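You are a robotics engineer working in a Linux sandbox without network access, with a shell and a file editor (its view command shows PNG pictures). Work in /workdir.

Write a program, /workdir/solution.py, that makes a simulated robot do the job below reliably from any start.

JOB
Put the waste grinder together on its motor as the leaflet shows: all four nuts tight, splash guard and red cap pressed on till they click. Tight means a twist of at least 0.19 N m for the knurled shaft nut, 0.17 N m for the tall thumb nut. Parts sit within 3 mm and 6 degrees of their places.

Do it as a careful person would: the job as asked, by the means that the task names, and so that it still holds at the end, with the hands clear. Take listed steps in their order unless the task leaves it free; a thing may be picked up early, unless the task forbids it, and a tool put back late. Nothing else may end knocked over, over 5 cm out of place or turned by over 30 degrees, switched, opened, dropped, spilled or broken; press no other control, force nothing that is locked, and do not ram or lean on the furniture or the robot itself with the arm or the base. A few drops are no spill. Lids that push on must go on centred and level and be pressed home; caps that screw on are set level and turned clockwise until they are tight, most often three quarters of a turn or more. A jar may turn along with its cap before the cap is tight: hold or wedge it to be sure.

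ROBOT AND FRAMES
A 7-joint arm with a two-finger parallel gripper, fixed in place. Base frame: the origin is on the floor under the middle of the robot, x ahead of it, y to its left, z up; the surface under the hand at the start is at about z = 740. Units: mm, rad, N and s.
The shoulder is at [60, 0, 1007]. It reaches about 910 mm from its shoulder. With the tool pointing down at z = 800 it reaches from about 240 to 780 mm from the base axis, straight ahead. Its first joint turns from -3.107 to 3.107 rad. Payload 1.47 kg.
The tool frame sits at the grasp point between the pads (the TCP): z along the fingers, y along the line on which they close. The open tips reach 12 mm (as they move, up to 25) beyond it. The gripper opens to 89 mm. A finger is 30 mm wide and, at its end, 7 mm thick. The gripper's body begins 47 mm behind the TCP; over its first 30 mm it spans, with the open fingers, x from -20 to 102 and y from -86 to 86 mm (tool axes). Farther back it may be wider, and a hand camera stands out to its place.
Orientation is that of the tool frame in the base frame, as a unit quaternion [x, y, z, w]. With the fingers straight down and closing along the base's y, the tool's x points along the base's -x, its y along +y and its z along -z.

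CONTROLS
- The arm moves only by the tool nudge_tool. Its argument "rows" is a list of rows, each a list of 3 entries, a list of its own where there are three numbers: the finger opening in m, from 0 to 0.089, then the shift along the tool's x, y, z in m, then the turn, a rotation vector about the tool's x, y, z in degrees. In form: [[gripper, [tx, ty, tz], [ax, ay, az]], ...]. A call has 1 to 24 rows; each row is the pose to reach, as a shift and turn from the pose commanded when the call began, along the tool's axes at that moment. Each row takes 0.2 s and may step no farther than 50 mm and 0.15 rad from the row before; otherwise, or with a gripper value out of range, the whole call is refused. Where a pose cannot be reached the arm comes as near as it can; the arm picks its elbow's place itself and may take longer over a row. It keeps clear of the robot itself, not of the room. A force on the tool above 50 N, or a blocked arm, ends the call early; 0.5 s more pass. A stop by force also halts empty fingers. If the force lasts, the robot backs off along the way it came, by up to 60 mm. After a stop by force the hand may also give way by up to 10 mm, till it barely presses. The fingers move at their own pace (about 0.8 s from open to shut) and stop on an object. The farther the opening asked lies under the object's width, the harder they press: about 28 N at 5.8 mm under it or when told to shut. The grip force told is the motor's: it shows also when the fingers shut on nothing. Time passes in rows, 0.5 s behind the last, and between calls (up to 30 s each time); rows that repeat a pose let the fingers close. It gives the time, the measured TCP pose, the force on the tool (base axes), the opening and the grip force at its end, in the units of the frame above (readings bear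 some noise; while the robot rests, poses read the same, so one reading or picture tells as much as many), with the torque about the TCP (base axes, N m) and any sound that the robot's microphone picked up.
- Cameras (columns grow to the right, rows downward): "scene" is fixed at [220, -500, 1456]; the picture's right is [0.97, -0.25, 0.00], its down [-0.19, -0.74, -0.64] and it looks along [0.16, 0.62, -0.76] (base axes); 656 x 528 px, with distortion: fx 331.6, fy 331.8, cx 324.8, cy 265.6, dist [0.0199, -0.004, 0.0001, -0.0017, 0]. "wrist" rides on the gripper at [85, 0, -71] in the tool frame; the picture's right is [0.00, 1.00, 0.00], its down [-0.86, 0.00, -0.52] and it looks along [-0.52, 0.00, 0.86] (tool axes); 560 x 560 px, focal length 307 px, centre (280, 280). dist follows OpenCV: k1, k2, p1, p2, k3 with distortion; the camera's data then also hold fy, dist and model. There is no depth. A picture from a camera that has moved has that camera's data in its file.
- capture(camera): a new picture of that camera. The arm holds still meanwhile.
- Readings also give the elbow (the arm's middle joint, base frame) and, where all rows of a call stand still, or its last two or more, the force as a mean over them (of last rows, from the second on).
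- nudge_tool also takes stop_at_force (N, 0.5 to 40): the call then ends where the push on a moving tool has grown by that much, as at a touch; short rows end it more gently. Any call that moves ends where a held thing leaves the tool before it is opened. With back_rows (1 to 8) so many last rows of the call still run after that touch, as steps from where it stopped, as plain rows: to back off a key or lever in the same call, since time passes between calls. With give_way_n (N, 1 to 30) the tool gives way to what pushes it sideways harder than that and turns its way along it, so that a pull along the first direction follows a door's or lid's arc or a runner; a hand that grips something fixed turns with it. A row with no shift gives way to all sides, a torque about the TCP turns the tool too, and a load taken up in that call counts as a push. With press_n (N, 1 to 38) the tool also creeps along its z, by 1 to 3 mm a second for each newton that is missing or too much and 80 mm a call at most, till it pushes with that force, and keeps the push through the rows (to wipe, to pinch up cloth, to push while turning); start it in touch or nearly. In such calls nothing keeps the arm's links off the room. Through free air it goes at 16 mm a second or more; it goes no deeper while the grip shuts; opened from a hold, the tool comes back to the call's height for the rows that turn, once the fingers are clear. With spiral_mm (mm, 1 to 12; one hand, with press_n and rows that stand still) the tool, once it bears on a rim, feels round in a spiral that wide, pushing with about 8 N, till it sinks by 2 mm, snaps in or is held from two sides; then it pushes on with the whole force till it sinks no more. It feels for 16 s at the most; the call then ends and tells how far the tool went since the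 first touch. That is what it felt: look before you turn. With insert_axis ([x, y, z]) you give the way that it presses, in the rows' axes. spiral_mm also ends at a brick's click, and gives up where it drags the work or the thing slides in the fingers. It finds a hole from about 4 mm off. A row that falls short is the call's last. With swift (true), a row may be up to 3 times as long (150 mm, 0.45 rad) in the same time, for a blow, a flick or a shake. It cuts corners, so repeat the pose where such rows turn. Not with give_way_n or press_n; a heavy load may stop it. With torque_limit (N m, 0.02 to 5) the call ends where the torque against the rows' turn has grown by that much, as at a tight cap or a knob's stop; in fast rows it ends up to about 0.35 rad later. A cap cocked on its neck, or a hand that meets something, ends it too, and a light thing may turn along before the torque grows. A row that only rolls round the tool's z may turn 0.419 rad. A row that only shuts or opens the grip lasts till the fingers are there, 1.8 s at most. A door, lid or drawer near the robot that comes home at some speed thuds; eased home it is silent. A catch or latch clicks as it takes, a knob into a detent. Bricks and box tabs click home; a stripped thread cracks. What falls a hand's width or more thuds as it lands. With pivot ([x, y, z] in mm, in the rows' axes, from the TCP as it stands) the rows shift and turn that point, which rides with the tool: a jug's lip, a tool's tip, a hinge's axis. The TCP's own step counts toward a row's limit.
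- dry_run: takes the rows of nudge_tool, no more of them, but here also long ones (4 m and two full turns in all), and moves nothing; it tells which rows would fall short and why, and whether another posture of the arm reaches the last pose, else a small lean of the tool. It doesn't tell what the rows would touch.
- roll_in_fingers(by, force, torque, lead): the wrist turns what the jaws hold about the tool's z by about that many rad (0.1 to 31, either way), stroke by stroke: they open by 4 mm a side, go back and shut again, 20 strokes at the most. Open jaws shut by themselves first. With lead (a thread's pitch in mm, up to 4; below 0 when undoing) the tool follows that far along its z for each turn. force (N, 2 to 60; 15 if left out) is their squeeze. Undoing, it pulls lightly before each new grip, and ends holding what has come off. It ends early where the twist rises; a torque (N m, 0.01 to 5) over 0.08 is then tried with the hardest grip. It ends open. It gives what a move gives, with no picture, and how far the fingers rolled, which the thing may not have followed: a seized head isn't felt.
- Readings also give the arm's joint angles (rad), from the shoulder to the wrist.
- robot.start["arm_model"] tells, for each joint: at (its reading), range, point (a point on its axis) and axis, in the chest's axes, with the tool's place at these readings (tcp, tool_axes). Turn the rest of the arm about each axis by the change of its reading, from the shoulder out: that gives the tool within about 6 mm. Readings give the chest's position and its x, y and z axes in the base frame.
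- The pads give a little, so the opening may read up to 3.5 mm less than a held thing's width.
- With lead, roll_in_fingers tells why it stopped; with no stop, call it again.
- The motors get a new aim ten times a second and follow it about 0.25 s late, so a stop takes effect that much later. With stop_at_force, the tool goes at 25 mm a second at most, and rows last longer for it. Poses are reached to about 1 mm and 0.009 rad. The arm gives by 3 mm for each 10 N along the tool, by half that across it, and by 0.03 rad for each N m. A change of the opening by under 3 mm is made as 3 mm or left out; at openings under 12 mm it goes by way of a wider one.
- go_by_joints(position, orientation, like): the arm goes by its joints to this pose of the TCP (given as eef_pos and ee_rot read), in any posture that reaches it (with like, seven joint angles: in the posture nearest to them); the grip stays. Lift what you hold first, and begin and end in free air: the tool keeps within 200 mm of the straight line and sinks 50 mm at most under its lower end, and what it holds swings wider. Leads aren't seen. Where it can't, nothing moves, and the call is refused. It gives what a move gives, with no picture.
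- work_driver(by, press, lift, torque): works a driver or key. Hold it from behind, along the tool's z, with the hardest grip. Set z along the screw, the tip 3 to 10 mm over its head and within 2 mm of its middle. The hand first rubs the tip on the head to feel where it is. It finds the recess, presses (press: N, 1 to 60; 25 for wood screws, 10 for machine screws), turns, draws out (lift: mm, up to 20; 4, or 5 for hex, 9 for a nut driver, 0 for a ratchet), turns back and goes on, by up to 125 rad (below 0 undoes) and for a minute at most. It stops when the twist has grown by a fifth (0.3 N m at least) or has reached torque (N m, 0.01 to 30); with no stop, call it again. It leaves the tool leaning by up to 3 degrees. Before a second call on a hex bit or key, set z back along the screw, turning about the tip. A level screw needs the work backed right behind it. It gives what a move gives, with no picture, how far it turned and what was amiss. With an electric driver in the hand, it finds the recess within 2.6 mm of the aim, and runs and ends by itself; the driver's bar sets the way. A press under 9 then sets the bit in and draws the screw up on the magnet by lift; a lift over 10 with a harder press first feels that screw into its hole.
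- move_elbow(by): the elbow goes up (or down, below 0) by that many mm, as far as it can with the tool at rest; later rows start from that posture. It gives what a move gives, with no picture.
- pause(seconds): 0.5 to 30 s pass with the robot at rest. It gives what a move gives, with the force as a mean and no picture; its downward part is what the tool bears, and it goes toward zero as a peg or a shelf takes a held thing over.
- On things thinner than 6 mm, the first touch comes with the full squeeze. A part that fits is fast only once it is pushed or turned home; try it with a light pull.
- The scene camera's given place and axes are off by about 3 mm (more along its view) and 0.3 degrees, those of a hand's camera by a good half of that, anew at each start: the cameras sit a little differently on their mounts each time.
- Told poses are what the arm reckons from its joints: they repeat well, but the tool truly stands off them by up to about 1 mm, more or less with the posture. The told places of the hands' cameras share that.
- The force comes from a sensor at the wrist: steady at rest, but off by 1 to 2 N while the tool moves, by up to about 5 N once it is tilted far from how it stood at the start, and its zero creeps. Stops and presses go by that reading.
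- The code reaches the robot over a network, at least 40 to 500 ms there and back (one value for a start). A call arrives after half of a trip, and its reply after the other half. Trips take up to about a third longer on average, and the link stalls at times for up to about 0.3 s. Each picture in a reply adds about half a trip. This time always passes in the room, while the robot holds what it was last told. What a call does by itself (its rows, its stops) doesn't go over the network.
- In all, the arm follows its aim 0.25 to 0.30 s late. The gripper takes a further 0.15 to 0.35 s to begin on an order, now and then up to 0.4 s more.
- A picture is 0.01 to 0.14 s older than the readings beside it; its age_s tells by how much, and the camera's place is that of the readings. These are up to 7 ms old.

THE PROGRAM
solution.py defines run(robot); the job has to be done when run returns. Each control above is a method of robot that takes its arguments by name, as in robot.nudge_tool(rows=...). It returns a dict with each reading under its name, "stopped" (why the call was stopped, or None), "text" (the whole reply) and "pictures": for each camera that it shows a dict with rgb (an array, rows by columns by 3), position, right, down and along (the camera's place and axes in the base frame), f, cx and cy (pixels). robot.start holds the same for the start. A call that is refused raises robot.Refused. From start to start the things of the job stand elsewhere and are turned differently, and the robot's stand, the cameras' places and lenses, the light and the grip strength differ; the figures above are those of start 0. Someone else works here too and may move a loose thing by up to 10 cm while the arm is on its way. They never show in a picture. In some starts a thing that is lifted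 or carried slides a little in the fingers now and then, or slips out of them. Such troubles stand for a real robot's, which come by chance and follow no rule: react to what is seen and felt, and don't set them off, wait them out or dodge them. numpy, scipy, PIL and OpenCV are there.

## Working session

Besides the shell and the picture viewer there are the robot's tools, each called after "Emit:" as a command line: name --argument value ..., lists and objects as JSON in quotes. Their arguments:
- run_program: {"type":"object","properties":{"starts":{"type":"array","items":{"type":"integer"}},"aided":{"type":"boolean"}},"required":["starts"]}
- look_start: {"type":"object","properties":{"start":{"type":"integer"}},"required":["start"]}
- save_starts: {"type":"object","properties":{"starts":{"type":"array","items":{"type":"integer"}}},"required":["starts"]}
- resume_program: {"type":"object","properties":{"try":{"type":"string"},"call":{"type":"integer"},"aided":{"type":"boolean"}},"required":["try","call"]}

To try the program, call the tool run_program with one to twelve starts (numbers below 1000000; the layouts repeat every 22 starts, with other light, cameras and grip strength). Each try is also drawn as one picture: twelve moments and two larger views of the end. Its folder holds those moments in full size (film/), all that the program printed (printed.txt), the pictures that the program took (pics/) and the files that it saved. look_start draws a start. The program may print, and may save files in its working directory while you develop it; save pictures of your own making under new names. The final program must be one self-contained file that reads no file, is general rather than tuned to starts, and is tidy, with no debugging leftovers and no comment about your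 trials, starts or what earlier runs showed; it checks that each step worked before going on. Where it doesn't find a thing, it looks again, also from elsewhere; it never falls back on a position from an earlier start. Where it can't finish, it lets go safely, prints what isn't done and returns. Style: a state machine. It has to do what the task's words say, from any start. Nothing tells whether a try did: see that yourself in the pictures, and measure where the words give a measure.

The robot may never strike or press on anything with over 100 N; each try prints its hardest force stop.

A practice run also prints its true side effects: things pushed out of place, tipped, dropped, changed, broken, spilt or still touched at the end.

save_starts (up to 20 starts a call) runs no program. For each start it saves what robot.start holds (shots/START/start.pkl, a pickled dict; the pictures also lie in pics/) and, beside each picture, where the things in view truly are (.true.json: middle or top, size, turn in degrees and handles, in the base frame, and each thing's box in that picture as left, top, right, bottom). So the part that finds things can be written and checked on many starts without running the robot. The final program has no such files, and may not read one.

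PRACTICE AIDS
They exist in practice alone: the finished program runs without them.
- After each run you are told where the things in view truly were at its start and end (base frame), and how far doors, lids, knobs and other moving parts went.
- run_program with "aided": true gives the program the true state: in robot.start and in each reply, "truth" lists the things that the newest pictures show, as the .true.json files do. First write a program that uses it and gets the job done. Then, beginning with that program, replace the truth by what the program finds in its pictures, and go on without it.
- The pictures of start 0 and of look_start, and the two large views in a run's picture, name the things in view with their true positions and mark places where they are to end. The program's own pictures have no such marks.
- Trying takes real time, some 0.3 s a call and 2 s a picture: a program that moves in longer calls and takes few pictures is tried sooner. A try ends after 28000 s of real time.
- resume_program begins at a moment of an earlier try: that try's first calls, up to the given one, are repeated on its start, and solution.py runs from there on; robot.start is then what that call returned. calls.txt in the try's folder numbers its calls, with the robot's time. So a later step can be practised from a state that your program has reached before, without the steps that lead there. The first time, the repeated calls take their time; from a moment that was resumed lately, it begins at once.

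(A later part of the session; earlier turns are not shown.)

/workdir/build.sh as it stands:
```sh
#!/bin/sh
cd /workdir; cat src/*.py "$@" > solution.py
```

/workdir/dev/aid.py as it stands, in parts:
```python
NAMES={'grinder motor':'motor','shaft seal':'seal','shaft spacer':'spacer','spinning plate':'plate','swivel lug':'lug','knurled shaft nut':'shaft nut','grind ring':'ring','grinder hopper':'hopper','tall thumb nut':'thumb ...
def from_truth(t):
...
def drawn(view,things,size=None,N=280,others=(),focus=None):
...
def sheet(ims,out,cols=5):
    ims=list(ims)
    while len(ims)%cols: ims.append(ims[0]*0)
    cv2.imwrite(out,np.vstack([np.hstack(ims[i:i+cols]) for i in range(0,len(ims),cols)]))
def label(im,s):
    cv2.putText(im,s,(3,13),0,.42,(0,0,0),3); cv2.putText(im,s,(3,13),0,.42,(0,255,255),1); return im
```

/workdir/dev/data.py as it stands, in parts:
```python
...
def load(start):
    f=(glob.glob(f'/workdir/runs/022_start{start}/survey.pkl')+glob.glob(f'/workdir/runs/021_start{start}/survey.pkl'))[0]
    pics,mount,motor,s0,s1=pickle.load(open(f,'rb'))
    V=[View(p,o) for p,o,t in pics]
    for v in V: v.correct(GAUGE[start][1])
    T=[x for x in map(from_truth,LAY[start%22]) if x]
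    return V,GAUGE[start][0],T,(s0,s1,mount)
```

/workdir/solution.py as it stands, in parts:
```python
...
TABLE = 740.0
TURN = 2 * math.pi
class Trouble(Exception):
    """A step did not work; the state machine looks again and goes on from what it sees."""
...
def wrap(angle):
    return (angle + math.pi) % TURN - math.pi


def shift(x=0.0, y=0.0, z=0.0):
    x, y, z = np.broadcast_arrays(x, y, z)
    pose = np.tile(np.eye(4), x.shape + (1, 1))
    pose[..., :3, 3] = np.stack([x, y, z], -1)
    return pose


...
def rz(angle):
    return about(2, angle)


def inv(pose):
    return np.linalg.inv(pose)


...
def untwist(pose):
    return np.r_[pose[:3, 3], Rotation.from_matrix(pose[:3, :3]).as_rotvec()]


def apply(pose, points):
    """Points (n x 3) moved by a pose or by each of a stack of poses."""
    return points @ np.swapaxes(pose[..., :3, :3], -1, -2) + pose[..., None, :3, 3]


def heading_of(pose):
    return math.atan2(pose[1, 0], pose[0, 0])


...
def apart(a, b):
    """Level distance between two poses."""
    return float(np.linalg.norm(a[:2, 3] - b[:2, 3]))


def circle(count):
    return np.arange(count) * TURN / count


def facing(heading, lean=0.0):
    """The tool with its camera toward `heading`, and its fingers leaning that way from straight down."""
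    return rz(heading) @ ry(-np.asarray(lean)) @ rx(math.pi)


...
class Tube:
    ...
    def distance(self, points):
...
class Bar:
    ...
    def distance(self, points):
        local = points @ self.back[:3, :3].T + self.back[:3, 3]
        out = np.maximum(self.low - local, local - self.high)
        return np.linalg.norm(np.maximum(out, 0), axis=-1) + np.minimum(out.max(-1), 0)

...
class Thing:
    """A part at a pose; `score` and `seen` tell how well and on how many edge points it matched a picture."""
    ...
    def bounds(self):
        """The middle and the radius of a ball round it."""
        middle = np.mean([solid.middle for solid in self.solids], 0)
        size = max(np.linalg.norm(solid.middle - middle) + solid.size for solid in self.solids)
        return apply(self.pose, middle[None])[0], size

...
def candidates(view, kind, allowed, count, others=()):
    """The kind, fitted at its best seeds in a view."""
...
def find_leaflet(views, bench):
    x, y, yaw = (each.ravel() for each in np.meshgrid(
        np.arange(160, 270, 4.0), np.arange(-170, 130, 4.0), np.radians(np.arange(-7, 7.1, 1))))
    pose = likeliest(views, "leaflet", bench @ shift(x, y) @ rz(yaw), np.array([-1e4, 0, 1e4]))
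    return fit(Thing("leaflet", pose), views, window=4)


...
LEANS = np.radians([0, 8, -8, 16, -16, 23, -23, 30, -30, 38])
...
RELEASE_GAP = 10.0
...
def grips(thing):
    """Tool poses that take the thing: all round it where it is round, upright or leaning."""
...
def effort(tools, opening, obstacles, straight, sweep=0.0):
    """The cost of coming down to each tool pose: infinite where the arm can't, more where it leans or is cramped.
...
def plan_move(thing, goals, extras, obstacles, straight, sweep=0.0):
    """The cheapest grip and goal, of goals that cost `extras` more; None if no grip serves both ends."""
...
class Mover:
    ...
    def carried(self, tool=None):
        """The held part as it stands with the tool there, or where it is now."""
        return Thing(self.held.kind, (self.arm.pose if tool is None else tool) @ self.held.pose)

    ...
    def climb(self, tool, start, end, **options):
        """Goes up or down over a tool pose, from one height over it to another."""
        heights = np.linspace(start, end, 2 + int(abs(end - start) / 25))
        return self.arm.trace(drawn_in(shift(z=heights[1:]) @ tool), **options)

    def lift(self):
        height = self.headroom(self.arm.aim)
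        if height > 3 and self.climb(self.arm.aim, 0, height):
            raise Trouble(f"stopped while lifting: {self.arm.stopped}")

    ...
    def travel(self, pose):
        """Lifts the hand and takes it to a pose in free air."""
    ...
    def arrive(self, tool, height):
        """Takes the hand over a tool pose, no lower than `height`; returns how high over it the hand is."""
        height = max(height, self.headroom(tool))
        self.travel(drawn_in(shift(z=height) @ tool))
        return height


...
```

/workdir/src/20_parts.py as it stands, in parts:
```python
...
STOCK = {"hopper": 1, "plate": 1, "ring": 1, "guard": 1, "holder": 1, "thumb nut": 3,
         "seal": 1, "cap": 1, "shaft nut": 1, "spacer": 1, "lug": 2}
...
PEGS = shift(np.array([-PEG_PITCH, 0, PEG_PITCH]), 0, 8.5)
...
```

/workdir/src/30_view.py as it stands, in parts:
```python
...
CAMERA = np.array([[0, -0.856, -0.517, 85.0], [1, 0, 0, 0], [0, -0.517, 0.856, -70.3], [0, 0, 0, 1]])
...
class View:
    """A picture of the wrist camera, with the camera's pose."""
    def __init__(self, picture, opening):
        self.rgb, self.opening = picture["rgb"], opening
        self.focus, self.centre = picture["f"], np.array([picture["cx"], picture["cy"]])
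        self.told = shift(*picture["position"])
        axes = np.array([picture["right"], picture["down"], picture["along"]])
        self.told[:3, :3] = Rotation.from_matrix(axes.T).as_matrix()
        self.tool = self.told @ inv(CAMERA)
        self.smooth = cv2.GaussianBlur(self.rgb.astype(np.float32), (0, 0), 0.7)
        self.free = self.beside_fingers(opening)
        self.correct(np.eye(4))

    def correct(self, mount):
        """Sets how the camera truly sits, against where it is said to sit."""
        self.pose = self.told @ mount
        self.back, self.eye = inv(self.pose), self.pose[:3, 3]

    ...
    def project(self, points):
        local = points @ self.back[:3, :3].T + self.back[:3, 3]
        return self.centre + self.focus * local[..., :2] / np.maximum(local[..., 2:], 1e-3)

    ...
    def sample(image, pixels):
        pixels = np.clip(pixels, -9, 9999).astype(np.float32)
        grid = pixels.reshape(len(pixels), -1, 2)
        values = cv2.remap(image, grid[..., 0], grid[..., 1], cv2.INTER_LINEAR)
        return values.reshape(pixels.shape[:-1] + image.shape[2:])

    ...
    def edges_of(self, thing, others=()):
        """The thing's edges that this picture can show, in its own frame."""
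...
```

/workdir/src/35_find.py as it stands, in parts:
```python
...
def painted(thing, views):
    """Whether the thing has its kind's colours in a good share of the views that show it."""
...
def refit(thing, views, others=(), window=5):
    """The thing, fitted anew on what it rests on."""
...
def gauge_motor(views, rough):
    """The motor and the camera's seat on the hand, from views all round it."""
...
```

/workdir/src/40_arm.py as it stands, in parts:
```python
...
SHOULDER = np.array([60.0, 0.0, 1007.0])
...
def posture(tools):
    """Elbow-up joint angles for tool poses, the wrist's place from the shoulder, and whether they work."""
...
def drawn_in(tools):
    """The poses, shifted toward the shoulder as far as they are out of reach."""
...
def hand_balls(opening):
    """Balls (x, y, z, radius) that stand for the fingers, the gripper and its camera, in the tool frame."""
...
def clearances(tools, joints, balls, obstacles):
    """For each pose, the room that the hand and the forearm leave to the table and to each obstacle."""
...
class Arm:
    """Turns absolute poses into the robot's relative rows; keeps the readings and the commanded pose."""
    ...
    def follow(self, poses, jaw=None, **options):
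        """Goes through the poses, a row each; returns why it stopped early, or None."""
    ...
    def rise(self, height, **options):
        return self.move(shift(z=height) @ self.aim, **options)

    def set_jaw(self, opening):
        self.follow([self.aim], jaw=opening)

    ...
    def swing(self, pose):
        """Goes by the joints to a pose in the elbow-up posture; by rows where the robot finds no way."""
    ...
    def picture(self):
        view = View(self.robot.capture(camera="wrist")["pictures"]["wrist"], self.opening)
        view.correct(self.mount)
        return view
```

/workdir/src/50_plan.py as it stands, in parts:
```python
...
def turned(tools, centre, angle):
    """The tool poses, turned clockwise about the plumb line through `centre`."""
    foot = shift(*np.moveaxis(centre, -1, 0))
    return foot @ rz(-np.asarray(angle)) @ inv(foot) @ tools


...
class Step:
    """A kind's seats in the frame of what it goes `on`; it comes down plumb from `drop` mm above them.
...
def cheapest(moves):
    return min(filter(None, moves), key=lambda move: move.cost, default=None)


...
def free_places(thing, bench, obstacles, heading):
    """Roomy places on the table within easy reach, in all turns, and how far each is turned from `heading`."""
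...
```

```bash
cd /workdir; python3 - <<'E'
p='src/30_view.py'; s=open(p).read()
s=s.replace("""        self.rgb, self.opening = picture["rgb"], opening
        self.focus""","""        self.rgb = picture["rgb"]
        self.focus""")
s=s.replace("""        self.tool = self.told @ inv(CAMERA)
""","")
open(p,'w').write(s)
p='src/40_arm.py'; s=open(p).read()
s=s.replace("""        view = View(self.robot.capture(camera="wrist")["pictures"]["wrist"], self.opening)
""","""        reply = self.robot.capture(camera="wrist")
        self.read(reply)
        view = View(reply["pictures"]["wrist"], self.opening)
""")
open(p,'w').write(s)
E
cat > src/70_look.py <<'E'


# ---------------------------------------------------------------- looking round

LOOKOUTS = np.array([(-220, -140), (-80, -360), (-80, -300), (0, -220), (0, -60),
                     (-160, 20), (-160, 220), (-80, 220), (0, 220)])
FOUND, GONE = 0.43, 0.24


def outward(point):
    return math.atan2(point[1] - SHOULDER[1], point[0] - SHOULDER[0])


def moved_by(before, after):
    """The farthest that any point of a thing has moved."""
    return np.linalg.norm(after.skin - before.skin, axis=1).max()


class Looker(Mover):
    """Finds the bench and keeps track of the things on it."""

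    def __init__(self, robot):
        super().__init__(robot)
        self.bench, self.rounds = None, 0

    def others(self, thing):
        return [other for other in self.obstacles if other is not thing]

    def lacking(self, kind):
        return STOCK[kind] - sum(thing.kind == kind for thing in self.loose + self.built)

    def draw_in(self):
        """Brings the hand near the shoulder, where no wall is, and the elbow up; returns that place."""
        home = shift(*SHOULDER) @ rz(outward(self.arm.pose[:3, 3])) @ shift(270, 0, 150)
        self.arm.move(shift(*(home - self.arm.pose)[:3, 3]) @ self.arm.pose)
        self.arm.swing(home @ facing(0))
        return home

    def spot_motor(self, home, lean):
        """The motor as it shows in pictures from near the shoulder, or None."""
        def in_reach(thing):
            return 250 < apart(thing.pose, shift(*SHOULDER)) < 850

        found = []
        for heading in (0, 0.75, -0.75):
            self.arm.swing(home @ shift(60, 0, 60) @ facing(heading, lean))
            found += candidates([self.arm.picture()], "motor", (home @ shift(250))[:3, 3], 520, 4, allowed=in_reach)
        return max((each for each in found if each.seen > 300 and each.score > FOUND),
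                   key=lambda each: each.score, default=None)

    def measure_motor(self, rough):
        """The motor, measured from three sides; this also shows how the camera sits on the hand."""
        over = drawn_in(shift(*rough.pose[:2, 3], TABLE + 205) @ facing(outward(rough.pose[:3, 3])))
        views = []
        for roll in (-2.1, 0, 2.1):
            self.travel(over @ rz(roll))
            views.append(self.arm.picture())
        motor, mount = gauge_motor(views, rough.pose)
        if motor.score < FOUND:
            return None
        self.arm.mount = mount
        return motor

    def look_down(self, x, y):
        """A picture from high over a place in the bench frame."""
        place = self.bench @ shift(x, y)
        out = max(apart(place, shift(*SHOULDER)), 380)
        eye = shift(*SHOULDER[:2], TABLE + 390) @ rz(outward(place[:3, 3])) @ shift(out)
        tool = eye @ facing(0, 0.54)
        self.travel(drawn_in(shift(*(eye - tool @ CAMERA)[:3, 3]) @ tool))
        return self.arm.picture()

    def look_round(self):
        """Pictures of the whole bench, each time from other places."""
        aside = min(self.rounds, 1) * 45 * np.array([math.cos(2.4 * self.rounds), math.sin(2.4 * self.rounds)])
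        self.rounds += 1
        return [self.look_down(x, min(y, LOOKOUTS[:, 1].max())) for x, y in LOOKOUTS + aside]

    def vacant(self, thing):
        """Whether the thing would lie on the bench, and not in a known one."""
        middle = thing.bounds[0][None]
        x, y, _ = apply(inv(self.bench), middle)[0]
        return -262 < x < 320 and -385 < y < 330 and all(
            other.distance(middle)[0] > 4.5 * (other.kind == "thumb nut") for other in self.loose + self.built)

    def discover(self, views, middle, reach):
        """Adds what is lacking and shows in the views."""
        for kind in filter(self.lacking, STOCK):
            found = candidates(views, kind, middle, reach, self.lacking(kind) + 3, self.obstacles, self.vacant)
            if kind == "thumb nut":
                pegs = [peg for thing in self.loose if thing.kind == "holder" for peg in thing.pose @ PEGS]
                stood = [refit(Thing(kind, peg), views, self.obstacles, 3) for peg in pegs]
                found = sorted(found + [each for each in stood if painted(each, views)], key=lambda each: -each.score)
            for thing in found:
                if self.lacking(kind) and thing.score > FOUND and self.vacant(thing):
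                    self.loose.append(thing)

    def gone(self, thing, views):
        """Whether the views show the thing's place well, and the thing isn't there."""
        views = [view for view in views if view.sample(view.free, view.project(thing.skin)).mean() > 0.8]
        if not views:
            return False
        fitted = fit(thing, views, window=5, others=self.others(thing))
        shown = sum(len(view.edges_of(thing)[0]) for view in views)
        return fitted.seen > 0.6 * shown and (fitted.score < GONE or moved_by(thing, fitted) > 6)

    def refresh(self, views, middle, reach):
        """Forgets what is gone and finds what is lacking; tells whether all has stayed as it was."""
        before = self.loose
        self.loose = [thing for thing in before if not self.gone(thing, views)]
        self.discover(views, middle, reach)
        return self.loose == before
E
cat > src/80_job.py <<'E'


# ---------------------------------------------------------------- handling a part

NEAR = 35.0
IN_HAND = (2.0, 0.3, 2.0, 0.015, 0.08, 0.01)
PITCH = 1.25


class Fitter(Looker):
    """Takes parts, and seats, screws and presses them."""

    def __init__(self, robot):
        super().__init__(robot)
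        self.move, self.gripped = None, None

    def holding(self):
        return self.arm.squeeze > 2 and -4 < self.arm.opening - self.move.hold.width < 3

    def check_hold(self):
        if not self.holding():
            raise Trouble(f"the {self.move.thing.kind} is not in the fingers")

    def seen_in_hand(self, view, pose):
        """Where the held part shows in the tool frame, looked for round a pose in that frame."""
        tool = self.arm.pose
        seen = fit(Thing(self.held.kind, tool @ pose), [view], IN_HAND, 6, axes=tool)
        return replace(seen, pose=inv(tool) @ seen.pose)

    def follow_slide(self, view):
        """Takes note of how the part has slid in the fingers since it was gripped."""
        seen = self.seen_in_hand(view, self.gripped.pose)
        if moved_by(self.gripped, seen) > 1.5:
            self.held.pose = seen.pose @ inv(self.gripped.pose) @ self.held.pose
            self.gripped = seen

    def tool_for(self, pose):
        return pose @ inv(self.held.pose)

    def height_over(self, pose):
        return self.carried().pose[2, 3] - pose[2, 3]

    def feel_in(self):
        """Presses the part down and feels round with it, till it sinks."""
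        down = -self.arm.aim[2, :3]
        self.arm.follow([self.arm.aim] * 2, press_n=12, spiral_mm=3, insert_axis=down.tolist())

    def press(self):
        """Pushes down harder and harder; tells whether the part has clicked."""
        start, clicks, rest = self.arm.aim, self.arm.clicks, self.arm.force[2]
        for depth in np.arange(1.5, 20, 1.5):
            if self.arm.follow([shift(z=-depth) @ start]) or self.arm.clicks > clicks or self.arm.force[2] - rest > 36:
                break
        self.arm.move(shift(z=-1) @ start)
        return self.arm.clicks > clicks

    def let_go(self):
        """Opens the fingers and rises off the part."""
        self.arm.set_jaw(self.move.hold.width + RELEASE_GAP)
        self.held = None
        self.climb(self.arm.aim, 0, NEAR)


class Wrench:
    """Turns a held nut about its axis, stroke by stroke, and follows it down its thread."""

    def __init__(self, arm, nut, width, step, obstacles):
        self.arm, self.step, self.gap = arm, step, width + RELEASE_GAP
        self.tool, self.centre = shift(z=-0.5) @ arm.aim, nut.pose[:3, 3]
        self.angle = self.total = 0.0
        self.first, self.last = (self.swing_room(way, obstacles) for way in (-1, 1))

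    def swing_room(self, way, obstacles):
        """How far the hand can turn one way round the nut."""
        angles = way * np.linspace(0, 1.35, 11)
        tools = shift(z=[[0], [-self.step.proud]]) @ turned(self.tool, self.centre, angles)
        joints, _, good = posture(tools)
        good &= (np.abs(joints[..., 6]) < 2.95) & (np.abs(joints - joints[:, :1]).max(-1) < 2)
        good &= clearances(tools, joints, hand_balls(self.gap), obstacles).min(-1) > 0.5
        return angles[max(np.argmin(np.r_[good.all(0), False]) - 1, 2)]

    def pose(self, angle, total):
        return shift(z=-min(PITCH * total / TURN, self.step.proud + 1)) @ turned(self.tool, self.centre, angle)

    def angles_to(self, end):
        return np.linspace(self.angle, end, 1 + math.ceil(abs(end - self.angle) / 0.135 + 1e-6))[1:]

    def turn(self, end, **options):
        """Turns the nut till the hand is at an angle; tells whether it was stopped."""
        poses = [self.pose(angle, self.total + angle - self.angle) for angle in self.angles_to(end)]
        stopped = self.arm.follow(poses, **options)
        if stopped:
            end = -heading_of(self.arm.pose @ inv(self.tool))
        self.angle, self.total = end, self.total + end - self.angle
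        return bool(stopped)

    def twist(self):
        """The reading of the twist about the nut's axis."""
        return (self.arm.moment + np.cross(self.arm.pose[:3, 3] - self.centre, self.arm.force) / 1000)[2]

    def regrip(self):
        """Takes the nut anew for a full stroke; returns the twist that was read with open fingers."""
        self.arm.set_jaw(self.gap)
        self.arm.follow([self.pose(angle, self.total) for angle in self.angles_to(self.first)])
        self.angle, rest = self.first, self.twist()
        self.arm.set_jaw(0)
        return rest

    def tighten(self):
        """Turns in small steps till the nut is well tight or the fingers slip on it; returns the twist."""
        rest, twists = self.regrip(), [0.0]
        while self.angle < self.last and twists[-1] < self.step.twist + 0.1 and min(twists[-8:]) < self.step.twist:
            self.turn(self.angle + 0.05)
            twists.append(self.twist() - rest)
        return twists[-1]

    def run_home(self):
        """Screws the nut down; tells whether it has become tight."""
        while self.total < (self.step.proud / PITCH + 3) * TURN:
            if self.turn(self.last, torque_limit=0.13) and self.tighten() > self.step.twist:
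                return True
            self.regrip()
        return False


# ---------------------------------------------------------------- the job

PATIENCE = 6


class Job(Fitter):
    """The state machine: each state returns the next one."""

    def __init__(self, robot):
        super().__init__(robot)
        self.todo, self.troubles, self.surveyed = list(LEAFLET), 0, False

    def run(self):
        state = self.find_motor
        while state:
            try:
                state = state()
            except (Trouble, self.arm.robot.Refused) as trouble:
                print(f"Trouble: {trouble}")
                self.troubles += 1
                state = self.recover if self.troubles <= PATIENCE else self.give_up

    def base(self, step):
        """The thing that the step's part goes on."""
        return next((thing for thing in self.built + self.loose if thing.kind == step.on), None)

    def find_motor(self):
        home = self.draw_in()
        for lean in (0.8, 0.55, 1.0):
            rough = self.spot_motor(home, lean)
            self.built = [rough] if rough else []
            motor = rough and self.measure_motor(rough)
            if motor:
                self.built, self.bench, self.room = [motor], motor.pose, [Thing("room", motor.pose)]
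                return self.survey
        raise Trouble("the motor is not to be seen")

    def survey(self):
        views = []
        for _ in range(2):
            views += self.look_round()
            if len(self.room) == 1:
                leaflet = find_leaflet(views, self.bench)
                self.room += [leaflet, Thing("easel", leaflet.pose)]
            self.refresh(views, (self.bench @ shift(30, -30))[:3, 3], 440)
            if not any(map(self.lacking, STOCK)):
                break
        self.surveyed = True
        return self.plan

    def plan(self):
        if not self.todo:
            return self.finish
        if not self.surveyed and any(map(self.lacking, STOCK)):
            return self.survey
        step = self.todo[0]
        things = [thing for thing in self.loose if thing.kind == step.kind]
        upright = [thing for thing in things if not thing.lying]
        self.move = (cheapest(self.way_aside(thing) for thing in self.loose if thing.leaning)
                     or cheapest(self.way_to(thing, step) for thing in upright)
                     or cheapest(self.way_to(thing, STAND_UP) for thing in things if thing.lying)
                     or cheapest(map(self.way_aside, things))
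                     or cheapest(self.way_aside(other) for thing in things for other in self.crowding(thing)))
        if not self.move:
            raise Trouble(f"no way to take the {step.kind}" if things else f"no {step.kind} is to be seen")
        return self.approach

    def way_to(self, thing, step):
        base = self.base(step)
        return base and plan_move(thing, step, base.pose @ step.seats, self.others(thing))

    def way_aside(self, thing):
        """A move to a roomy place on the table, where the part can be taken as its step needs."""
        step = next(step for step in self.todo if step.kind == thing.kind)
        base = self.base(step) or self.built[0]
        heading = outward(thing.pose[:3, 3]) + math.pi if thing.lying else heading_of(base.pose @ step.seats[0])
        goals, extras = free_places(thing, self.bench, self.others(thing), heading)
        return plan_move(thing, Step(thing.kind, "table", goals, 20), goals, self.others(thing), extras)

    def crowding(self, thing):
        """The part nearest to the thing."""
        parts = [other for other in self.loose if other is not thing and other.kind != "holder"]
        return sorted(parts, key=lambda other: other.distance(thing.skin).min())[:1]

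    def approach(self):
        move, arm = self.move, self.arm
        arm.set_jaw(move.hold.width + move.hold.gap)
        height = self.arrive(move.tool, NEAR)
        views = [arm.picture()]
        self.surveyed = False
        if not self.refresh(views, move.thing.bounds[0], 160):
            return self.plan
        if self.climb(move.tool, height, NEAR, stop_at_force=8):
            raise Trouble(f"something is in the way over the {move.thing.kind}")
        views.append(arm.picture())
        seen = refit(move.thing, views if move.thing.lying else views[1:], self.others(move.thing), 8)
        if seen.score < GONE or moved_by(move.thing, seen) > 12:
            self.loose.remove(move.thing)
            return self.plan
        off, move.tool = moved_by(move.thing, seen), seen.pose @ inv(move.thing.pose) @ move.tool
        move.thing.pose = seen.pose
        return self.grip if off < 5 else self.plan

    def grip(self):
        move, arm = self.move, self.arm
        self.climb(move.tool, NEAR, 15, stop_at_force=6) or arm.move(move.tool, stop_at_force=6)
        if arm.pose[2, 3] > move.tool[2, 3] + 2:
            raise Trouble(f"the fingers met something by the {move.thing.kind}")
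        arm.set_jaw(move.hold.shut)
        self.check_hold()
        view = arm.picture()
        self.loose.remove(move.thing)
        self.held = Thing(move.thing.kind, inv(arm.pose) @ move.thing.pose)
        self.held.pose[1, 3] = (inv(move.tool) @ move.thing.pose)[1, 3]
        self.gripped = self.seen_in_hand(view, self.held.pose)
        return self.carry

    def carry(self):
        move, arm = self.move, self.arm
        self.lift()
        self.check_hold()
        tool = self.tool_for(move.goal)
        height = self.arrive(tool, move.step.drop)
        self.check_hold()
        if self.climb(tool, height, move.step.drop, stop_at_force=8):
            raise Trouble(f"the {move.thing.kind} met something on its way down")
        return self.align

    def align(self):
        move, arm = self.move, self.arm
        view = arm.picture()
        self.check_hold()
        self.follow_slide(view)
        base = self.base(move.step)
        if base:
            others = self.others(base) + [self.carried()]
            seen = fit(base, [view], (2, 2, 0.03, 1e-4, 1e-4, 0.02), 5, others)
            if seen.score < GONE:
                raise Trouble(f"the {base.kind} is not where it was")
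            move.goal = seen.pose @ inv(base.pose) @ move.goal
            base.pose = seen.pose
        arm.move(shift(z=move.step.drop) @ self.tool_for(move.goal))
        return self.seat

    def seat(self):
        move, arm = self.move, self.arm
        touch = shift(z=move.step.proud) @ move.goal
        arm.move(shift(z=-4) @ self.tool_for(touch), stop_at_force=5)
        if self.height_over(touch) > 1.8 and move.step.on != "table":
            self.feel_in()
        self.check_hold()
        if abs(self.height_over(touch)) > 2.8:
            raise Trouble(f"the {move.thing.kind} does not go onto its seat")
        return self.screw if move.step.twist else self.push if move.step.clicks else self.release

    def screw(self):
        move = self.move
        if not Wrench(self.arm, self.carried(), move.hold.width, move.step, self.obstacles).run_home():
            raise Trouble(f"the {move.thing.kind} does not get tight")
        return self.release

    def push(self):
        move, arm = self.move, self.arm
        if move.hold.aside:
            self.let_go()
            lid = Thing(move.thing.kind, move.goal)
            tools = grips(lid, GUARD_PRESS, circle(24), [0], LEANS)
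            tool = tools[effort(tools, GUARD_PRESS.width, self.obstacles, 15).argmin()]
            arm.set_jaw(GUARD_PRESS.width)
            self.climb(tool, self.arrive(tool, 15), 10)
            arm.move(shift(z=-3) @ tool, stop_at_force=5)
        if not self.press():
            raise Trouble(f"the {move.thing.kind} does not click")
        return self.release

    def release(self):
        if self.held:
            self.let_go()
        else:
            self.arm.rise(NEAR)
        return self.check

    def check(self):
        move = self.move
        part = Thing(move.thing.kind, move.goal)
        seen = fit(part, [self.arm.picture()], (1.5, 1.5, 1.5, 0.03, 0.03, 0.1), 5, self.obstacles)
        if seen.score < GONE:
            raise Trouble(f"the {part.kind} is not where it was put")
        if move.step is self.todo[0]:
            self.built.append(part)
            self.todo.pop(0)
            self.troubles = 0
        else:
            self.loose.append(part)
        return self.plan

    def recover(self):
        if self.held and self.holding():
            self.put_back()
        self.held = None
        self.arm.set_jaw(self.arm.opening + RELEASE_GAP)
        return self.survey if self.bench is not None else self.find_motor

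    def put_back(self):
        """Sets the held part down where it was taken."""
        thing = self.move.thing
        tool = self.tool_for(thing.pose)
        self.climb(tool, self.arrive(tool, 15), 15, stop_at_force=8)
        self.arm.move(shift(z=-3) @ tool, stop_at_force=5)
        self.let_go()
        self.loose.append(thing)

    def give_up(self):
        try:
            self.recover()
            self.lift()
        except (Trouble, self.arm.robot.Refused) as trouble:
            print(f"Trouble: {trouble}")
        print("Not done: " + ", ".join(step.kind for step in self.todo))

    def finish(self):
        self.lift()
        print("The grinder is together.")


def run(robot):
    Job(robot).run()
E
cat > dev/log.py <<'E'

# ---- dev logging (never in the final file)
import pickle,time,traceback
np.set_printoptions(precision=2,suppress=True,linewidth=200)
LOG=open('log.txt','w'); DEV=dict(n=0,truth=[],ims=[],job=None,view=None,t=0,pics=[])
def log(*a): print(*a,file=LOG,flush=True)
def U(P): return (untwist(P)*[1,1,1,57.3,57.3,57.3]).round(1)
SKIP=('t','eef_pos','ee_rot','contact_force','moment','opening','grasp_force','joint angles','elbow','chest position','chest axes','mean force','joints allow a turn about the tool\'s z of')
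_read=Arm.read
def read(s,r):
    _read(s,r); DEV['t']=r['t']
    if r.get('truth') and r.get('pictures'): DEV['truth']=r['truth']
    ex=[l for l in r['text'].splitlines() if l.split(':')[0] not in SKIP and 'truth' not in l[:8] and not l.startswith('picture') and 'as much as was asked' not in l]
    if ex: log('      >',DEV['n'],' | '.join(ex)[:230].replace('the commanded pose is now the measured one',''))
    DEV['n']+=1
    DEV['last']=r
    DEV.setdefault('trace',[]).append((DEV['n']-1,r['t'],s.pose,getattr(s,'aim',s.pose),s.force,s.moment,s.opening,s.squeeze,s.joints))
Arm.read=read
_pic=Arm.picture
def pic(s):
    v=_pic(s); DEV['view']=v; j=DEV['job']
    DEV['pics'].append(dict(n=DEV['n']-1,state=DEV.get('state'),pic={k:x for k,x in DEV['last']['pictures']['wrist'].items() if k!='rgb'},jpg=cv2.imencode('.png',v.rgb)[1],opening=s.opening,tool=s.pose,mount=s.mount.copy(),truth=DEV['last'].get('truth'),
        things=[(t.kind,t.pose.copy(),w) for w,L in(('loose',j.loose),('built',j.built),('room',j.room)) for t in L],held=j.held and (j.held.kind,j.held.pose.copy()),target=j.move and (j.move.thing.kind,j.move.thing.pose.copy(),j.move.goal.copy(),j.move.step.on)))
    return v
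Arm.picture=pic
def terr(t):
    """believed minus true, by the box middle"""
    c=[x for x in DEV['truth'] if NAMES.get(x['name'])==t.kind]
    if not c: return ''
    sk=apply(inv(t.pose),t.skin); mid=apply(t.pose,(sk.max(0)+sk.min(0))[None]/2)[0]
    x=min(c,key=lambda x:np.linalg.norm(mid-x['centre'])); e=mid-x['centre']
    return 'ERR[%.1f %.1f %.1f]'%tuple(e)+(' tilt%d'%x['tilt'] if 'tilt' in x else '')+(' yaw%.1f'%math.degrees(wrap(2*(heading_of(t.pose)-heading_of(from_truth(x).pose)))/2) if t.kind in('lug','plate','hopper','holder','motor') else '')
_fit=fit
def fit(thing,views,*a,**k):
    f=_fit(thing,views,*a,**k); DEV.setdefault('fits',[]).append((thing,f)); return f
def show(things,txt,**k):
    DEV['ims'].append(label(drawn(DEV['view'],things,others=things,N=200,**k),'%d %s'%(DEV['n']-1,txt)))
def wrapstate(name):
    f=getattr(Job,name)
    def g(s):
        DEV['job']=s; DEV['state']=name; DEV['fits']=[]; n=DEV['n']; t0=time.process_time(); a=s.arm; m=s.move; h0=s.held and s.held.pose.copy()
        try: nx=f(s)
        except Exception as e:
            log('%4d %-8s TROUBLE %r open %.1f sq %.1f F'%(n,name,e,a.opening,a.squeeze),a.force); 
            if name in('align','check','grip'): show([x[1] for x in DEV['fits'][-2:]],'TROUBLE')
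            raise
        F=DEV['fits']; o=[]
        if name=='find_motor': o=['%.2f'%s.built[0].score,U(s.bench),U(a.mount),terr(s.built[0])]
        if name=='survey': o=[' '.join('%s%d%s'%(t.kind[:3],100*t.score,'L'*t.leaning) for t in s.loose),'lack',[k for k in STOCK if s.lacking(k)]]
        if name=='plan' and nx.__name__=='approach': m=s.move; o=['==',m.thing.kind,'->',m.step.on,'cost %.1f lean %d'%(m.cost,math.degrees(math.asin(m.tool[2,0]))),'j7 %.1f'%posture(m.tool)[0][6],'e'*(m.hold is LUG_BY_ENDS)]
        if name=='approach':
            G=[x for x in F if x[1].kind==m.thing.kind]; b=max(G[-4:] if m.thing.lying or m.thing.kind=='lug' else G[-1:],key=lambda x:x[1].score,default=None)
            if b: o=['%.2f/%d off %.1f'%(b[1].score,b[1].seen,moved_by(*b)),terr(b[1]),'top',' '.join('%s%d'%(x[1].kind[:3],100*x[1].score) for x in F if x[1].score<.4 and x[1].seen)[:60]]; show([b[1]],'pre %.2f'%b[1].score)
        if name=='grip': o=['open %.1f sq %.1f'%(a.opening,a.squeeze),'%.2f'%s.gripped.score,U(inv(s.held.pose)@s.gripped.pose),terr(s.carried())]; show([F[-1][1]],'grip')
        if name=='align':
            o=['hand %.2f %.1f'%(F[0][1].score,moved_by(*F[0])),U(inv(F[0][0].pose)@F[0][1].pose),terr(Thing(s.held.kind,DEV['pics'][-1]['tool']@s.held.pose))]
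            if len(F)>1 and s.base(m.step): 
                p0=[p for k,p,w in DEV['pics'][-1]['things'] if k==m.step.on][0]
                o+=['| base %.2f/%d'%(F[-1][1].score,F[-1][1].seen),U(inv(p0)@F[-1][1].pose)[[0,1,5]],terr(F[-1][1])]
            show([x[1] for x in F[:1]+F[1:][-1:]],'align')
        if name=='seat': o=['over %.1f'%(s.height_over(m.goal)-m.step.proud),'dxy',U(inv(m.goal)@s.carried().pose)[:2],'F',a.force]
        if name=='check': f1=F[-1][1]; o=['%.2f/%d'%(f1.score,f1.seen),U(inv(m.goal)@f1.pose),terr(Thing(f1.kind,m.goal))]; show([f1],'check',size=110)
        if name not in('release','carry') and not(name=='plan' and not o): log('%4d %-8s'%(n,name),*o,'' if nx is None or name not in('approach',) or nx.__name__=='grip' else 'REPLAN','(%.0fs)'%(time.process_time()-t0) if time.process_time()-t0>4 else '')
        return nx
    g.__name__=name; setattr(Job,name,g)
for name in 'find_motor survey plan approach grip carry align seat screw push release check recover give_up finish'.split(): wrapstate(name)
_tight=Wrench.tighten
def tighten(s):
    n=len(DEV['trace']); r=_tight(s); log('     tighten %.2f turns %.2f range %.1f %.1f'%(r,s.total/TURN,s.first,s.last),'Mz',np.array([x[5][2] for x in DEV['trace'][n+1:]])[:22],'F',s.arm.force); return r
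Wrench.tighten=tighten
_press=Fitter.press
def press(s):
    n=len(DEV['trace']); r=_press(s); log('     press',r,'Fz',np.array([x[4][2] for x in DEV['trace'][n:]]).round(),'z',np.array([x[2][2,3]-DEV['trace'][n-1][2][2,3] for x in DEV['trace'][n:]]).round(1)); return r
Fitter.press=press
_run=run
def run(robot):
    try: _run(robot)
    except Exception: log(traceback.format_exc()); raise
    finally:
        log('END calls',DEV['n'],'t',DEV['t'],'cpu %.0f'%time.process_time())
        if DEV['ims']: sheet(DEV['ims'],'sheet.png',8)
        pickle.dump((DEV['pics'],DEV['trace']),open('rec.pkl','wb'))
E
./build.sh dev/aid.py dev/log.py; python3 -m pyflakes solution.py 2>&1 | head; python3 -c "import ast;ast.parse(open('solution.py').read())"
```

```text
python3.13: No module named pyflakes
```

Emit:
run_program --starts '[0]' --aided true

```text
start 0: the program crashed; ended at 6 s after 4 calls; force stops 0; side effects: none; picture: runs/023_start0/film.png
truly, at the start (base frame, mm): shaft seal middle [294.0, 265.0, 744.0], turned -108.0 degrees; shaft spacer middle [276.0, -207.0, 745.0], turned -5.0 degrees; spinning plate middle [449.0, -269.0, 748.0], turned 83.0 degrees; swivel lug middle [370.0, 162.0, 746.0], turned 48.0 degrees; swivel lug middle [423.0, -143.0, 746.0], turned -17.0 degrees; grind ring middle [672.0, -250.0, 760.0], turned 107.0 degrees; grinder hopper middle [560.0, 254.0, 781.0], turned -87.0 degrees; knurled shaft nut middle [632.0, -73.0, 748.0], turned 90.0 degrees; tall thumb nut middle [276.0, 98.0, 750.0], turned -141.0 degrees; tall thumb nut middle [332.0, -300.0, 751.0], turned -174.0 degrees; tall thumb nut middle [363.0, 53.0, 751.0], turned 147.0 degrees; splash guard middle [395.0, 275.0, 748.0], turned 111.0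 degrees; inlet cap middle [349.0, -70.0, 749.0], turned 41.0 degrees; grinder motor middle [507.0, 50.0, 814.0], turned -90.0 degrees; nut holder middle [328.0, -175.0, 751.0], turned -90.0 degrees
truly, at the end (base frame, mm): shaft seal middle [294.0, 265.0, 744.0], turned -108.0 degrees; shaft spacer middle [276.0, -207.0, 745.0], turned -5.0 degrees; spinning plate middle [449.0, -269.0, 748.0], turned 83.0 degrees; swivel lug middle [370.0, 162.0, 746.0], turned 48.0 degrees; swivel lug middle [423.0, -143.0, 746.0], turned -17.0 degrees; grind ring middle [672.0, -250.0, 760.0], turned 107.0 degrees; grinder hopper middle [560.0, 254.0, 781.0], turned -87.0 degrees; knurled shaft nut middle [632.0, -73.0, 748.0], turned 90.0 degrees; tall thumb nut middle [276.0, 98.0, 750.0], turned -141.0 degrees; tall thumb nut middle [332.0, -300.0, 751.0], turned -174.0 degrees; tall thumb nut middle [363.0, 53.0, 751.0], turned 147.0 degrees; splash guard middle [395.0, 275.0, 748.0], turned 111.0 degrees; inlet cap middle [349.0, -70.0, 749.0], turned 41.0 degrees; grinder motor middle [507.0, 50.0, 814.0], turned -90.0 degrees
Traceback (most recent call last):
  File "solution.py", line 1593, in run
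    try: _run(robot)
         ~~~~^^^^^^^
  File "solution.py", line 1488, in run
    Job(robot).run()
    ~~~~~~~~~~~~~~^^
  File "solution.py", line 1278, in run
    state = state()
  File "solution.py", line 1558, in g
    try: nx=f(s)
            ~^^^
  File "solution.py", line 1291, in find_motor
    rough = self.spot_motor(home, lean)
  File "solution.py", line 1071, in spot_motor
    found += candidates([self.arm.picture()], "motor", (home @ shift(250))[:3, 3], 520, 4, allowed=in_reach)
                         ~~~~~~~~~~~~~~~~^^
  File "solution.py", line 1537, in pic
    v=_pic(s); DEV['view']=v; j=DEV['job']
  File "solution.py", line 777, in picture
    self.read(reply)
    ~~~~~~~~~^^^^^^^
  File "solution.py", line 1527, in read
    _read(s,r); DEV['t']=r['t']
    ~~~~~^^^^^
  File "solution.py", line 731, in read
    self.pose = shift(*reply["eef_pos"])
                       ~~~~~^^^^^^^^^^^
KeyError: 'eef_pos'
```

```bash
cd /workdir; python3 - <<'E'
p='src/40_arm.py'; s=open(p).read()
s=s.replace("""        reply = self.robot.capture(camera="wrist")
        self.read(reply)
        view = View(reply["pictures"]["wrist"], self.opening)
""","""        view = View(self.robot.capture(camera="wrist")["pictures"]["wrist"], self.opening)
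""")
open(p,'w').write(s)
p='dev/log.py'; s=open(p).read()
s=s.replace("""    v=_pic(s); DEV['view']=v; j=DEV['job']
""","""    r=s.robot.capture(camera='wrist'); v=View(r['pictures']['wrist'],s.opening); v.correct(s.mount); DEV['view']=v; j=DEV['job']; DEV['n']+=1; DEV['last']=r; DEV['truth']=r.get('truth') or []
""")
s=s.replace("""    if r.get('truth') and r.get('pictures'): DEV['truth']=r['truth']
""","")
s=s.replace("jpg=cv2.imencode('.png',v.rgb)[1],","").replace("if k!='rgb'}","}")
open(p,'w').write(s)
E
./build.sh dev/aid.py dev/log.py
```

```text
(no output)
```

Emit:
run_program --starts '[0]' --aided true

```text
start 0: the program ran to its end; ended at 324 s after 263 calls; force stops 0; side effects: none; picture: runs/024_start0/film.png
truly, at the start (base frame, mm): shaft seal middle [294.0, 265.0, 744.0], turned -108.0 degrees; shaft spacer middle [276.0, -207.0, 745.0], turned -5.0 degrees; spinning plate middle [449.0, -269.0, 748.0], turned 83.0 degrees; swivel lug middle [370.0, 162.0, 746.0], turned 48.0 degrees; swivel lug middle [423.0, -143.0, 746.0], turned -17.0 degrees; grind ring middle [672.0, -250.0, 760.0], turned 107.0 degrees; grinder hopper middle [560.0, 254.0, 781.0], turned -87.0 degrees; knurled shaft nut middle [632.0, -73.0, 748.0], turned 90.0 degrees; tall thumb nut middle [276.0, 98.0, 750.0], turned -141.0 degrees; tall thumb nut middle [332.0, -300.0, 751.0], turned -174.0 degrees; tall thumb nut middle [363.0, 53.0, 751.0], turned 147.0 degrees; splash guard middle [395.0, 275.0, 748.0], turned 111.0 degrees; inlet cap middle [349.0, -70.0, 749.0], turned 41.0 degrees; grinder motor middle [507.0, 50.0, 814.0], turned -90.0 degrees; nut holder middle [328.0, -175.0, 751.0], turned -90.0 degrees
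truly, at the end (base frame, mm): shaft seal middle [494.0, 50.0, 875.0], turned -134.0 degrees; shaft spacer middle [276.0, -207.0, 745.0], turned -5.0 degrees; spinning plate middle [449.0, -269.0, 748.0], turned 83.0 degrees; swivel lug middle [370.0, 162.0, 746.0], turned 48.0 degrees; swivel lug middle [423.0, -143.0, 746.0], turned -17.0 degrees; grind ring middle [672.0, -250.0, 760.0], turned 107.0 degrees; grinder hopper middle [560.0, 254.0, 781.0], turned -87.0 degrees; knurled shaft nut middle [632.0, -73.0, 748.0], turned 90.0 degrees; tall thumb nut middle [276.0, 98.0, 750.0], turned -141.0 degrees; tall thumb nut middle [332.0, -300.0, 751.0], turned -174.0 degrees; tall thumb nut middle [363.0, 53.0, 751.0], turned 147.0 degrees; splash guard middle [435.0, 193.0, 748.0], turned 112.0 degrees; inlet cap middle [349.0, -70.0, 749.0], turned 41.0 degrees; grinder motor middle [507.0, 50.0, 814.0], turned -90.0 degrees; leaflet middle [776.0, 97.0, 873.0], turned -88.0 degrees
Trouble: stopped while lifting: stopped in row 1: the held thing left the tool; the commanded pose is now the measured one
Trouble: the seal is not in the fingers
Trouble: the seal is not in the fingers
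Trouble: no seal is to be seen
Trouble: no seal is to be seen
Trouble: no seal is to be seen
Trouble: no seal is to be seen
Not done: seal, spacer, plate, lug, lug, shaft nut, ring, hopper, thumb nut, thumb nut, thumb nut, guard, cap
```

```bash
cd /workdir; cut -c1-220 runs/024_start0/log.txt
```

```text
   1 find_motor 0.57 [493.3  49.6 740.   -0.    0.   -0.2] [ 0.1  0.1 -0.3 -0.3  0.3  0.1] ERR[1.0 -0.4 0.5] tilt0 yaw-0.2  (5s)
  15 survey   hop65 pla66 rin49 gua59 hol62 thu63 thu61 thu56 sea80 cap66 sha64 spa79 lug66 lug63 lack []  (29s)
  33 plan     == seal -> motor cost 5.2 lean 0 j7 0.3   
  33 approach 0.68/88 off 1.7 ERR[2.1 0.6 0.5] tilt0 top   
  38 grip     open 26.4 sq 22.0 0.68 [-6.  -3.3 -7.1 -1.3  2.8 -0.1] ERR[1.2 0.5 -0.5] tilt0  
      > 42 stopped in row 1: the held thing left the tool; 
  42 carry    TROUBLE Trouble('stopped while lifting: stopped in row 1: the held thing left the tool; the commanded pose is now the measured one') open 28.1 sq 0.0 F [ 0.1 -0.2 -0.2]
  43 recover   
  44 survey   hop65 pla66 rin49 gua59 hol62 thu63 thu61 thu56 cap66 sha64 spa79 lug66 lug63 sea77 lack []  
  64 plan     == seal -> motor cost 5.2 lean 0 j7 0.3   
  64 approach 0.66/88 off 1.2 ERR[1.2 0.2 0.5] tilt0 top   
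  69 grip     TROUBLE Trouble('the seal is not in the fingers') open 28.8 sq 1.2 F [-0.1  0.   0.2]
  72 recover   
  73 survey   hop65 pla66 rin49 gua59 hol62 thu63 thu61 thu56 cap66 sha64 spa79 lug66 lug63 sea77 lack []  
  93 plan     == seal -> motor cost 5.2 lean 0 j7 0.3   
  93 approach 0.61/88 off 0.4 ERR[2.1 0.6 0.5] tilt0 top   
  98 grip     open 28.8 sq 2.2 0.65 [ 0.   0.5  0.3 -0.  -1.   0. ] ERR[2.2 0.5 -0.5] tilt0  
 105 align    hand 0.67 5.6 [-3.2 -1.8 -3.4  1.7 -1.3  0. ] ERR[-2.6 -0.4 -4.1] tilt0 | base 0.56/485 [ 0.   0.2 -0. ] ERR[1.0 -0.3 0.5] tilt0 yaw-0.2  
      > 108 the tool went since the first touch: [-1.1, -0.6, -26.9] | stopped in row 2: it sank and bears again, or is held from two sides; 
 107 seat     TROUBLE Trouble('the seal is not in the fingers') open 28.3 sq 1.5 F [ 0.6 -1.   2. ]
 109 recover   
 110 survey   hop65 pla66 rin49 hol62 thu63 thu61 thu56 cap66 sha64 spa79 lug66 lug63 gua62 lack ['seal']  (10s)
 148 plan     TROUBLE Trouble('no seal is to be seen') open 38.4 sq 0.2 F [ 0.6 -0.4  0.1]
 148 recover   
 149 survey   hop65 pla66 rin49 hol62 thu63 thu61 thu56 cap66 sha64 spa79 lug66 lug63 gua62 lack ['seal']  (8s)
 186 plan     TROUBLE Trouble('no seal is to be seen') open 48.5 sq 0.1 F [ 0.6 -0.1  0.3]
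 186 recover   
 187 survey   hop65 pla66 rin49 hol62 thu63 thu61 thu56 cap66 sha64 spa79 lug66 lug63 gua62 lack ['seal']  (8s)
 224 plan     TROUBLE Trouble('no seal is to be seen') open 58.3 sq 0.1 F [ 0.2 -0.1  0.2]
 224 recover   
 225 survey   hop65 pla66 rin49 hol62 thu63 thu61 thu56 cap66 sha64 spa79 lug66 lug63 gua62 lack ['seal']  (8s)
 263 plan     TROUBLE Trouble('no seal is to be seen') open 68.4 sq 0.0 F [0.4 0.1 0. ]
 263 recover   
 263 give_up   
END calls 264 t 324.1 cpu 76
```

View /workdir/runs/024_start0/sheet.png

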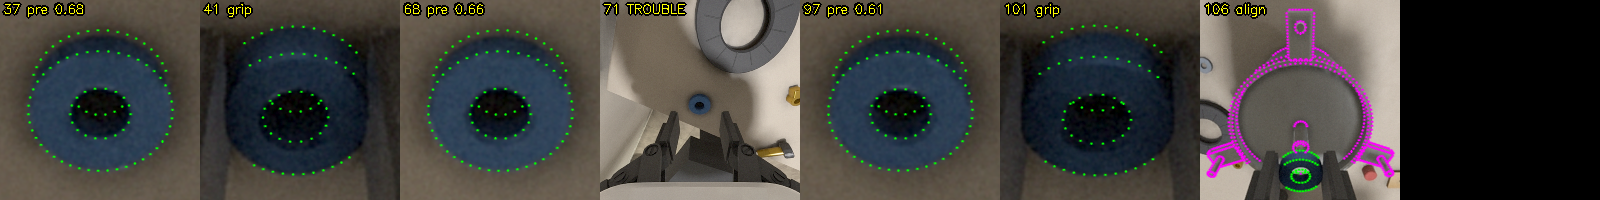

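```bash
cd /workdir; for r in 011 012; do echo == $r; sed -n 1,26p runs/${r}_start0/log.txt | cut -c1-200; done; python3 - <<'E'
import pickle,numpy as np
np.set_printoptions(precision=1,suppress=True,linewidth=200)
P,T=pickle.load(open('runs/024_start0/rec.pkl','rb'))
for x in T:
    if 98<=x[0]<=110: print(x[0],x[1],x[2][:3,3],x[4],x[6],x[7])
for p in P:
    if 97<=p['n']<=115: print(p['n'],[ (t['centre'],t.get('size'),t.get('foot_top_z')) for t in p['truth'] if 'seal' in t['name']])
E
```

```text
== 011
joints [ 0.4  0.  -0.2] [-6. -4. -4.] t 4.1 None
t: 4.1
eef_pos: [480.4, 0.0, 1000.2]
ee_rot: [1.0, 0.002, -0.002, 0.003]
contact_force: [0.1, -0.1, 0.3]
moment: [0.01, 0.02, -0.02]
opening: 88.8
grasp_force: 0.0
joint angles: [-0.019, -0.182, 0.021, 2.138, -0.002, 1.187, -0.002]
elbow: [59.0, 0.9, 1305.0]
chest position: [0.1, 0.1, 1007.1]
chest axes: [[1.0, 0.0001, 0.0], [-0.0001, 1.0, 0.0], [0.0, 0.0, 1.0]]
still [ 0.3  0.  -0.1] [-4. -4. -0.] t 5.0 None
still [ 0.4  0.1 -0.2] [-4. -4. -0.] t 5.8 None
still [ 0.4  0.1 -0.2] [-4. -4. -0.] t 6.7 None
still [ 0.4  0.1 -0.2] [-4. -4. -0.] t 7.5 None
t: 7.5
eef_pos: [480.4, -0.1, 1000.2]
ee_rot: [1.0, 0.0, -0.002, 0.002]
contact_force: [0.1, -0.2, 0.1]
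mean force: [0.1, -0.16, 0.17]
moment: [0.01, 0.02, -0.01]
opening: 88.8
grasp_force: 0.0
joint angles: [-0.021, -0.182, 0.021, 2.14, 0.0, 1.187, 0.0]
elbow: [59.0, 0.9, 1305.0]
== 012
motor [493.32  49.75 739.97   0.     0.    -0.2 ] mount [ 0.13  0.13 -0.29 -0.28  0.24  0.15] ['seal', 'spacer', 'plate', 'lug', 'lug', 'ring', 'hopper', 'shaft nut', 'thumb nut', 'thumb nut', 'thumb 
seal plan 5.147759007729145 lean 0.0 j [ 0.85  0.06  0.    2.67 -0.    0.41  0.32]
    14 pre F [0.1 0.1 0.2] M [ 0.    0.   -0.02] open 46.3 grip 0.1 err [-0.14  0.04  0.06 -0.11 -0.03 -0.13]
   fit [-1.05  1.36 -0.77 -0.   -0.   -0.  ] 0.7104055571953768
    19 down F [0.1 0.  0. ] M [0.   0.02 0.  ] open 46.3 grip 0.0 err [-0.09 -0.08 -0.12 -0.11 -0.03 -0.13]
    20 shut F [-0.1  0.   0. ] M [ 0.   -0.02 -0.01] open 25.2 grip 28.1 err [-0.18 -0.13 -0.02 -0.11 -0.03 -0.13]
   fit shut [-0.52 -0.47 -0.17  0.    0.   -0.  ] 0.5025680600014135
   held [ 0.27 -0.62 27.25]
    22 lifted F [-0.2 -0.2  0.2] M [ 0.02 -0.04 -0.02] open 25.2 grip 28.4 err [-0.36 -0.01 -0.22 -0.08 -0.14 -0.13]
    24 hover F [0.1 0.1 0.1] M [-0.03  0.02 -0.01] open 25.2 grip 27.5 err [ 0.48  0.5   0.02 -0.   -0.09  0.06]
   in hand [ 0.99 -0.3  -0.3   2.76  3.33  0.06] 0.4693894733780022 target [-0.01  0.05 -0.41 -0.   -0.    0.04] 0.5497166401862882 488
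    26 aligned F [0.2 0.1 0.2] M [-0.03  0.02  0.  ] open 25.2 grip 28.0 err [ 0.8   0.04  0.22 -0.   -0.09  0.06]
      > 27 stopped in row 2: the force on the tool changed by as much as was asked; the commanded pose now lies on the row's line, as far along as the tool got
    27 lowered F [-0.4  0.1  0.1] M [-0.04  0.01 -0.01] open 28.8 grip 27.7 err [ 0.  0.  0.  0. -0.  0.]
   seat [-0.04 -0.1  30.98 -0.06 -0.06 -0.06]
      > 28 the tool went since the first touch: [-0.8, -0.7, -31.7] | stopped in row 2: it sank and bears again, or is held from two sides; the commanded pose is now the measured one
    28 spiral F [0.6 0.  0.8] M [-0.01  0.03 -0.01] open 29.3 grip 27.7 err [0. 0. 0. 0. 0. 0.]
   seat [ 0.66 -0.31 -0.82 -0.06  0.1  -0.06]
    29 opened F [0.3 0.1 0.3] M [-0.01  0.06 -0.01] open 40.3 grip 0.0 err [-0.1  -0.    0.    0.11  0.   -0.  ]
   after [  -0.37   -0.17  101.24   -0.32    0.09 -135.07] 0.8889705313770175
spacer plan 5.262714252903591 lean -8.0 j [-0.77 -0.02 -0.    2.73  0.01  0.58  0.02]
    35 pre F [0.  0.1 0.2] M [-0.03 -0.01 -0.01] open 37.2 grip 0.0 err [-0.11  0.14 -0.26 -0.04 -0.18 -0.09]
   fit [ 0.89 -0.31 -0.02  0.    0.   -0.  ] 0.6064771902015367
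    40 down F [ 0.   0.1 -0.1] M [-0.02  0.   -0.01] open 37.2 grip 0.1 err [-0.21  0.05  0.24 -0.04 -0.18 -0.09]
    41 shut F [-0.1  0.   0.1] M [-0.01 -0.01 -0.01] open 21.6 grip 28.2 err [-0.28  0.12  0.25 -0.04 -0.18 -0.09]
   fit shut [-0.04  0.6  -0.17  0.   -0.   -0.  ] 0.5265093570809056
98 151.4 [296.  265.5 781.9] [ 0.3 -0.2  0.2] 45.6 0.0
99 152.9 [296.1 265.5 767.2] [0.6 0.  0.2] 45.6 0.1
100 154.4 [296.  265.4 767. ] [ 0.4 -0.1  0.3] 28.8 2.2
102 156.7 [295.5 265.1 945.8] [ 0.5 -0.1  0.1] 28.8 2.5
103 158.4 [493.5  48.8 946.2] [ 0.5 -0.3  0. ] 28.8 2.2
104 160.0 [493.   49.6 923.9] [ 0.4 -0.3  0.1] 28.8 2.5
106 161.1 [497.9  50.5 927.2] [0.5 0.  0. ] 28.8 2.0
107 163.0 [497.5  50.4 905.6] [ 0.4 -0.1  0. ] 28.8 2.7
108 168.7 [497.4  49.3 868.4] [ 0.6 -1.   2. ] 28.3 1.5
109 169.9 [497.4  49.2 868.3] [ 0.4 -0.1  0.2] 38.4 0.0
110 171.4 [497.8  49.8 944.3] [ 0.7 -0.3  0.1] 38.4 0.0
97 [([294.0, 265.0, 744.0], [30.0, 30.0, 9.0], [740.0, 749.0])]
101 [([294.0, 265.0, 745.0], [30.0, 30.0, 9.0], [740.0, 749.0])]
105 [([492.0, 50.0, 902.0], [30.0, 30.0, 9.0], [897.0, 906.0])]
112 [([494.0, 50.0, 875.0], [30.0, 30.0, 9.0], [865.0, 885.0])]
114 [([494.0, 50.0, 875.0], [30.0, 30.0, 9.0], [865.0, 885.0])]
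```

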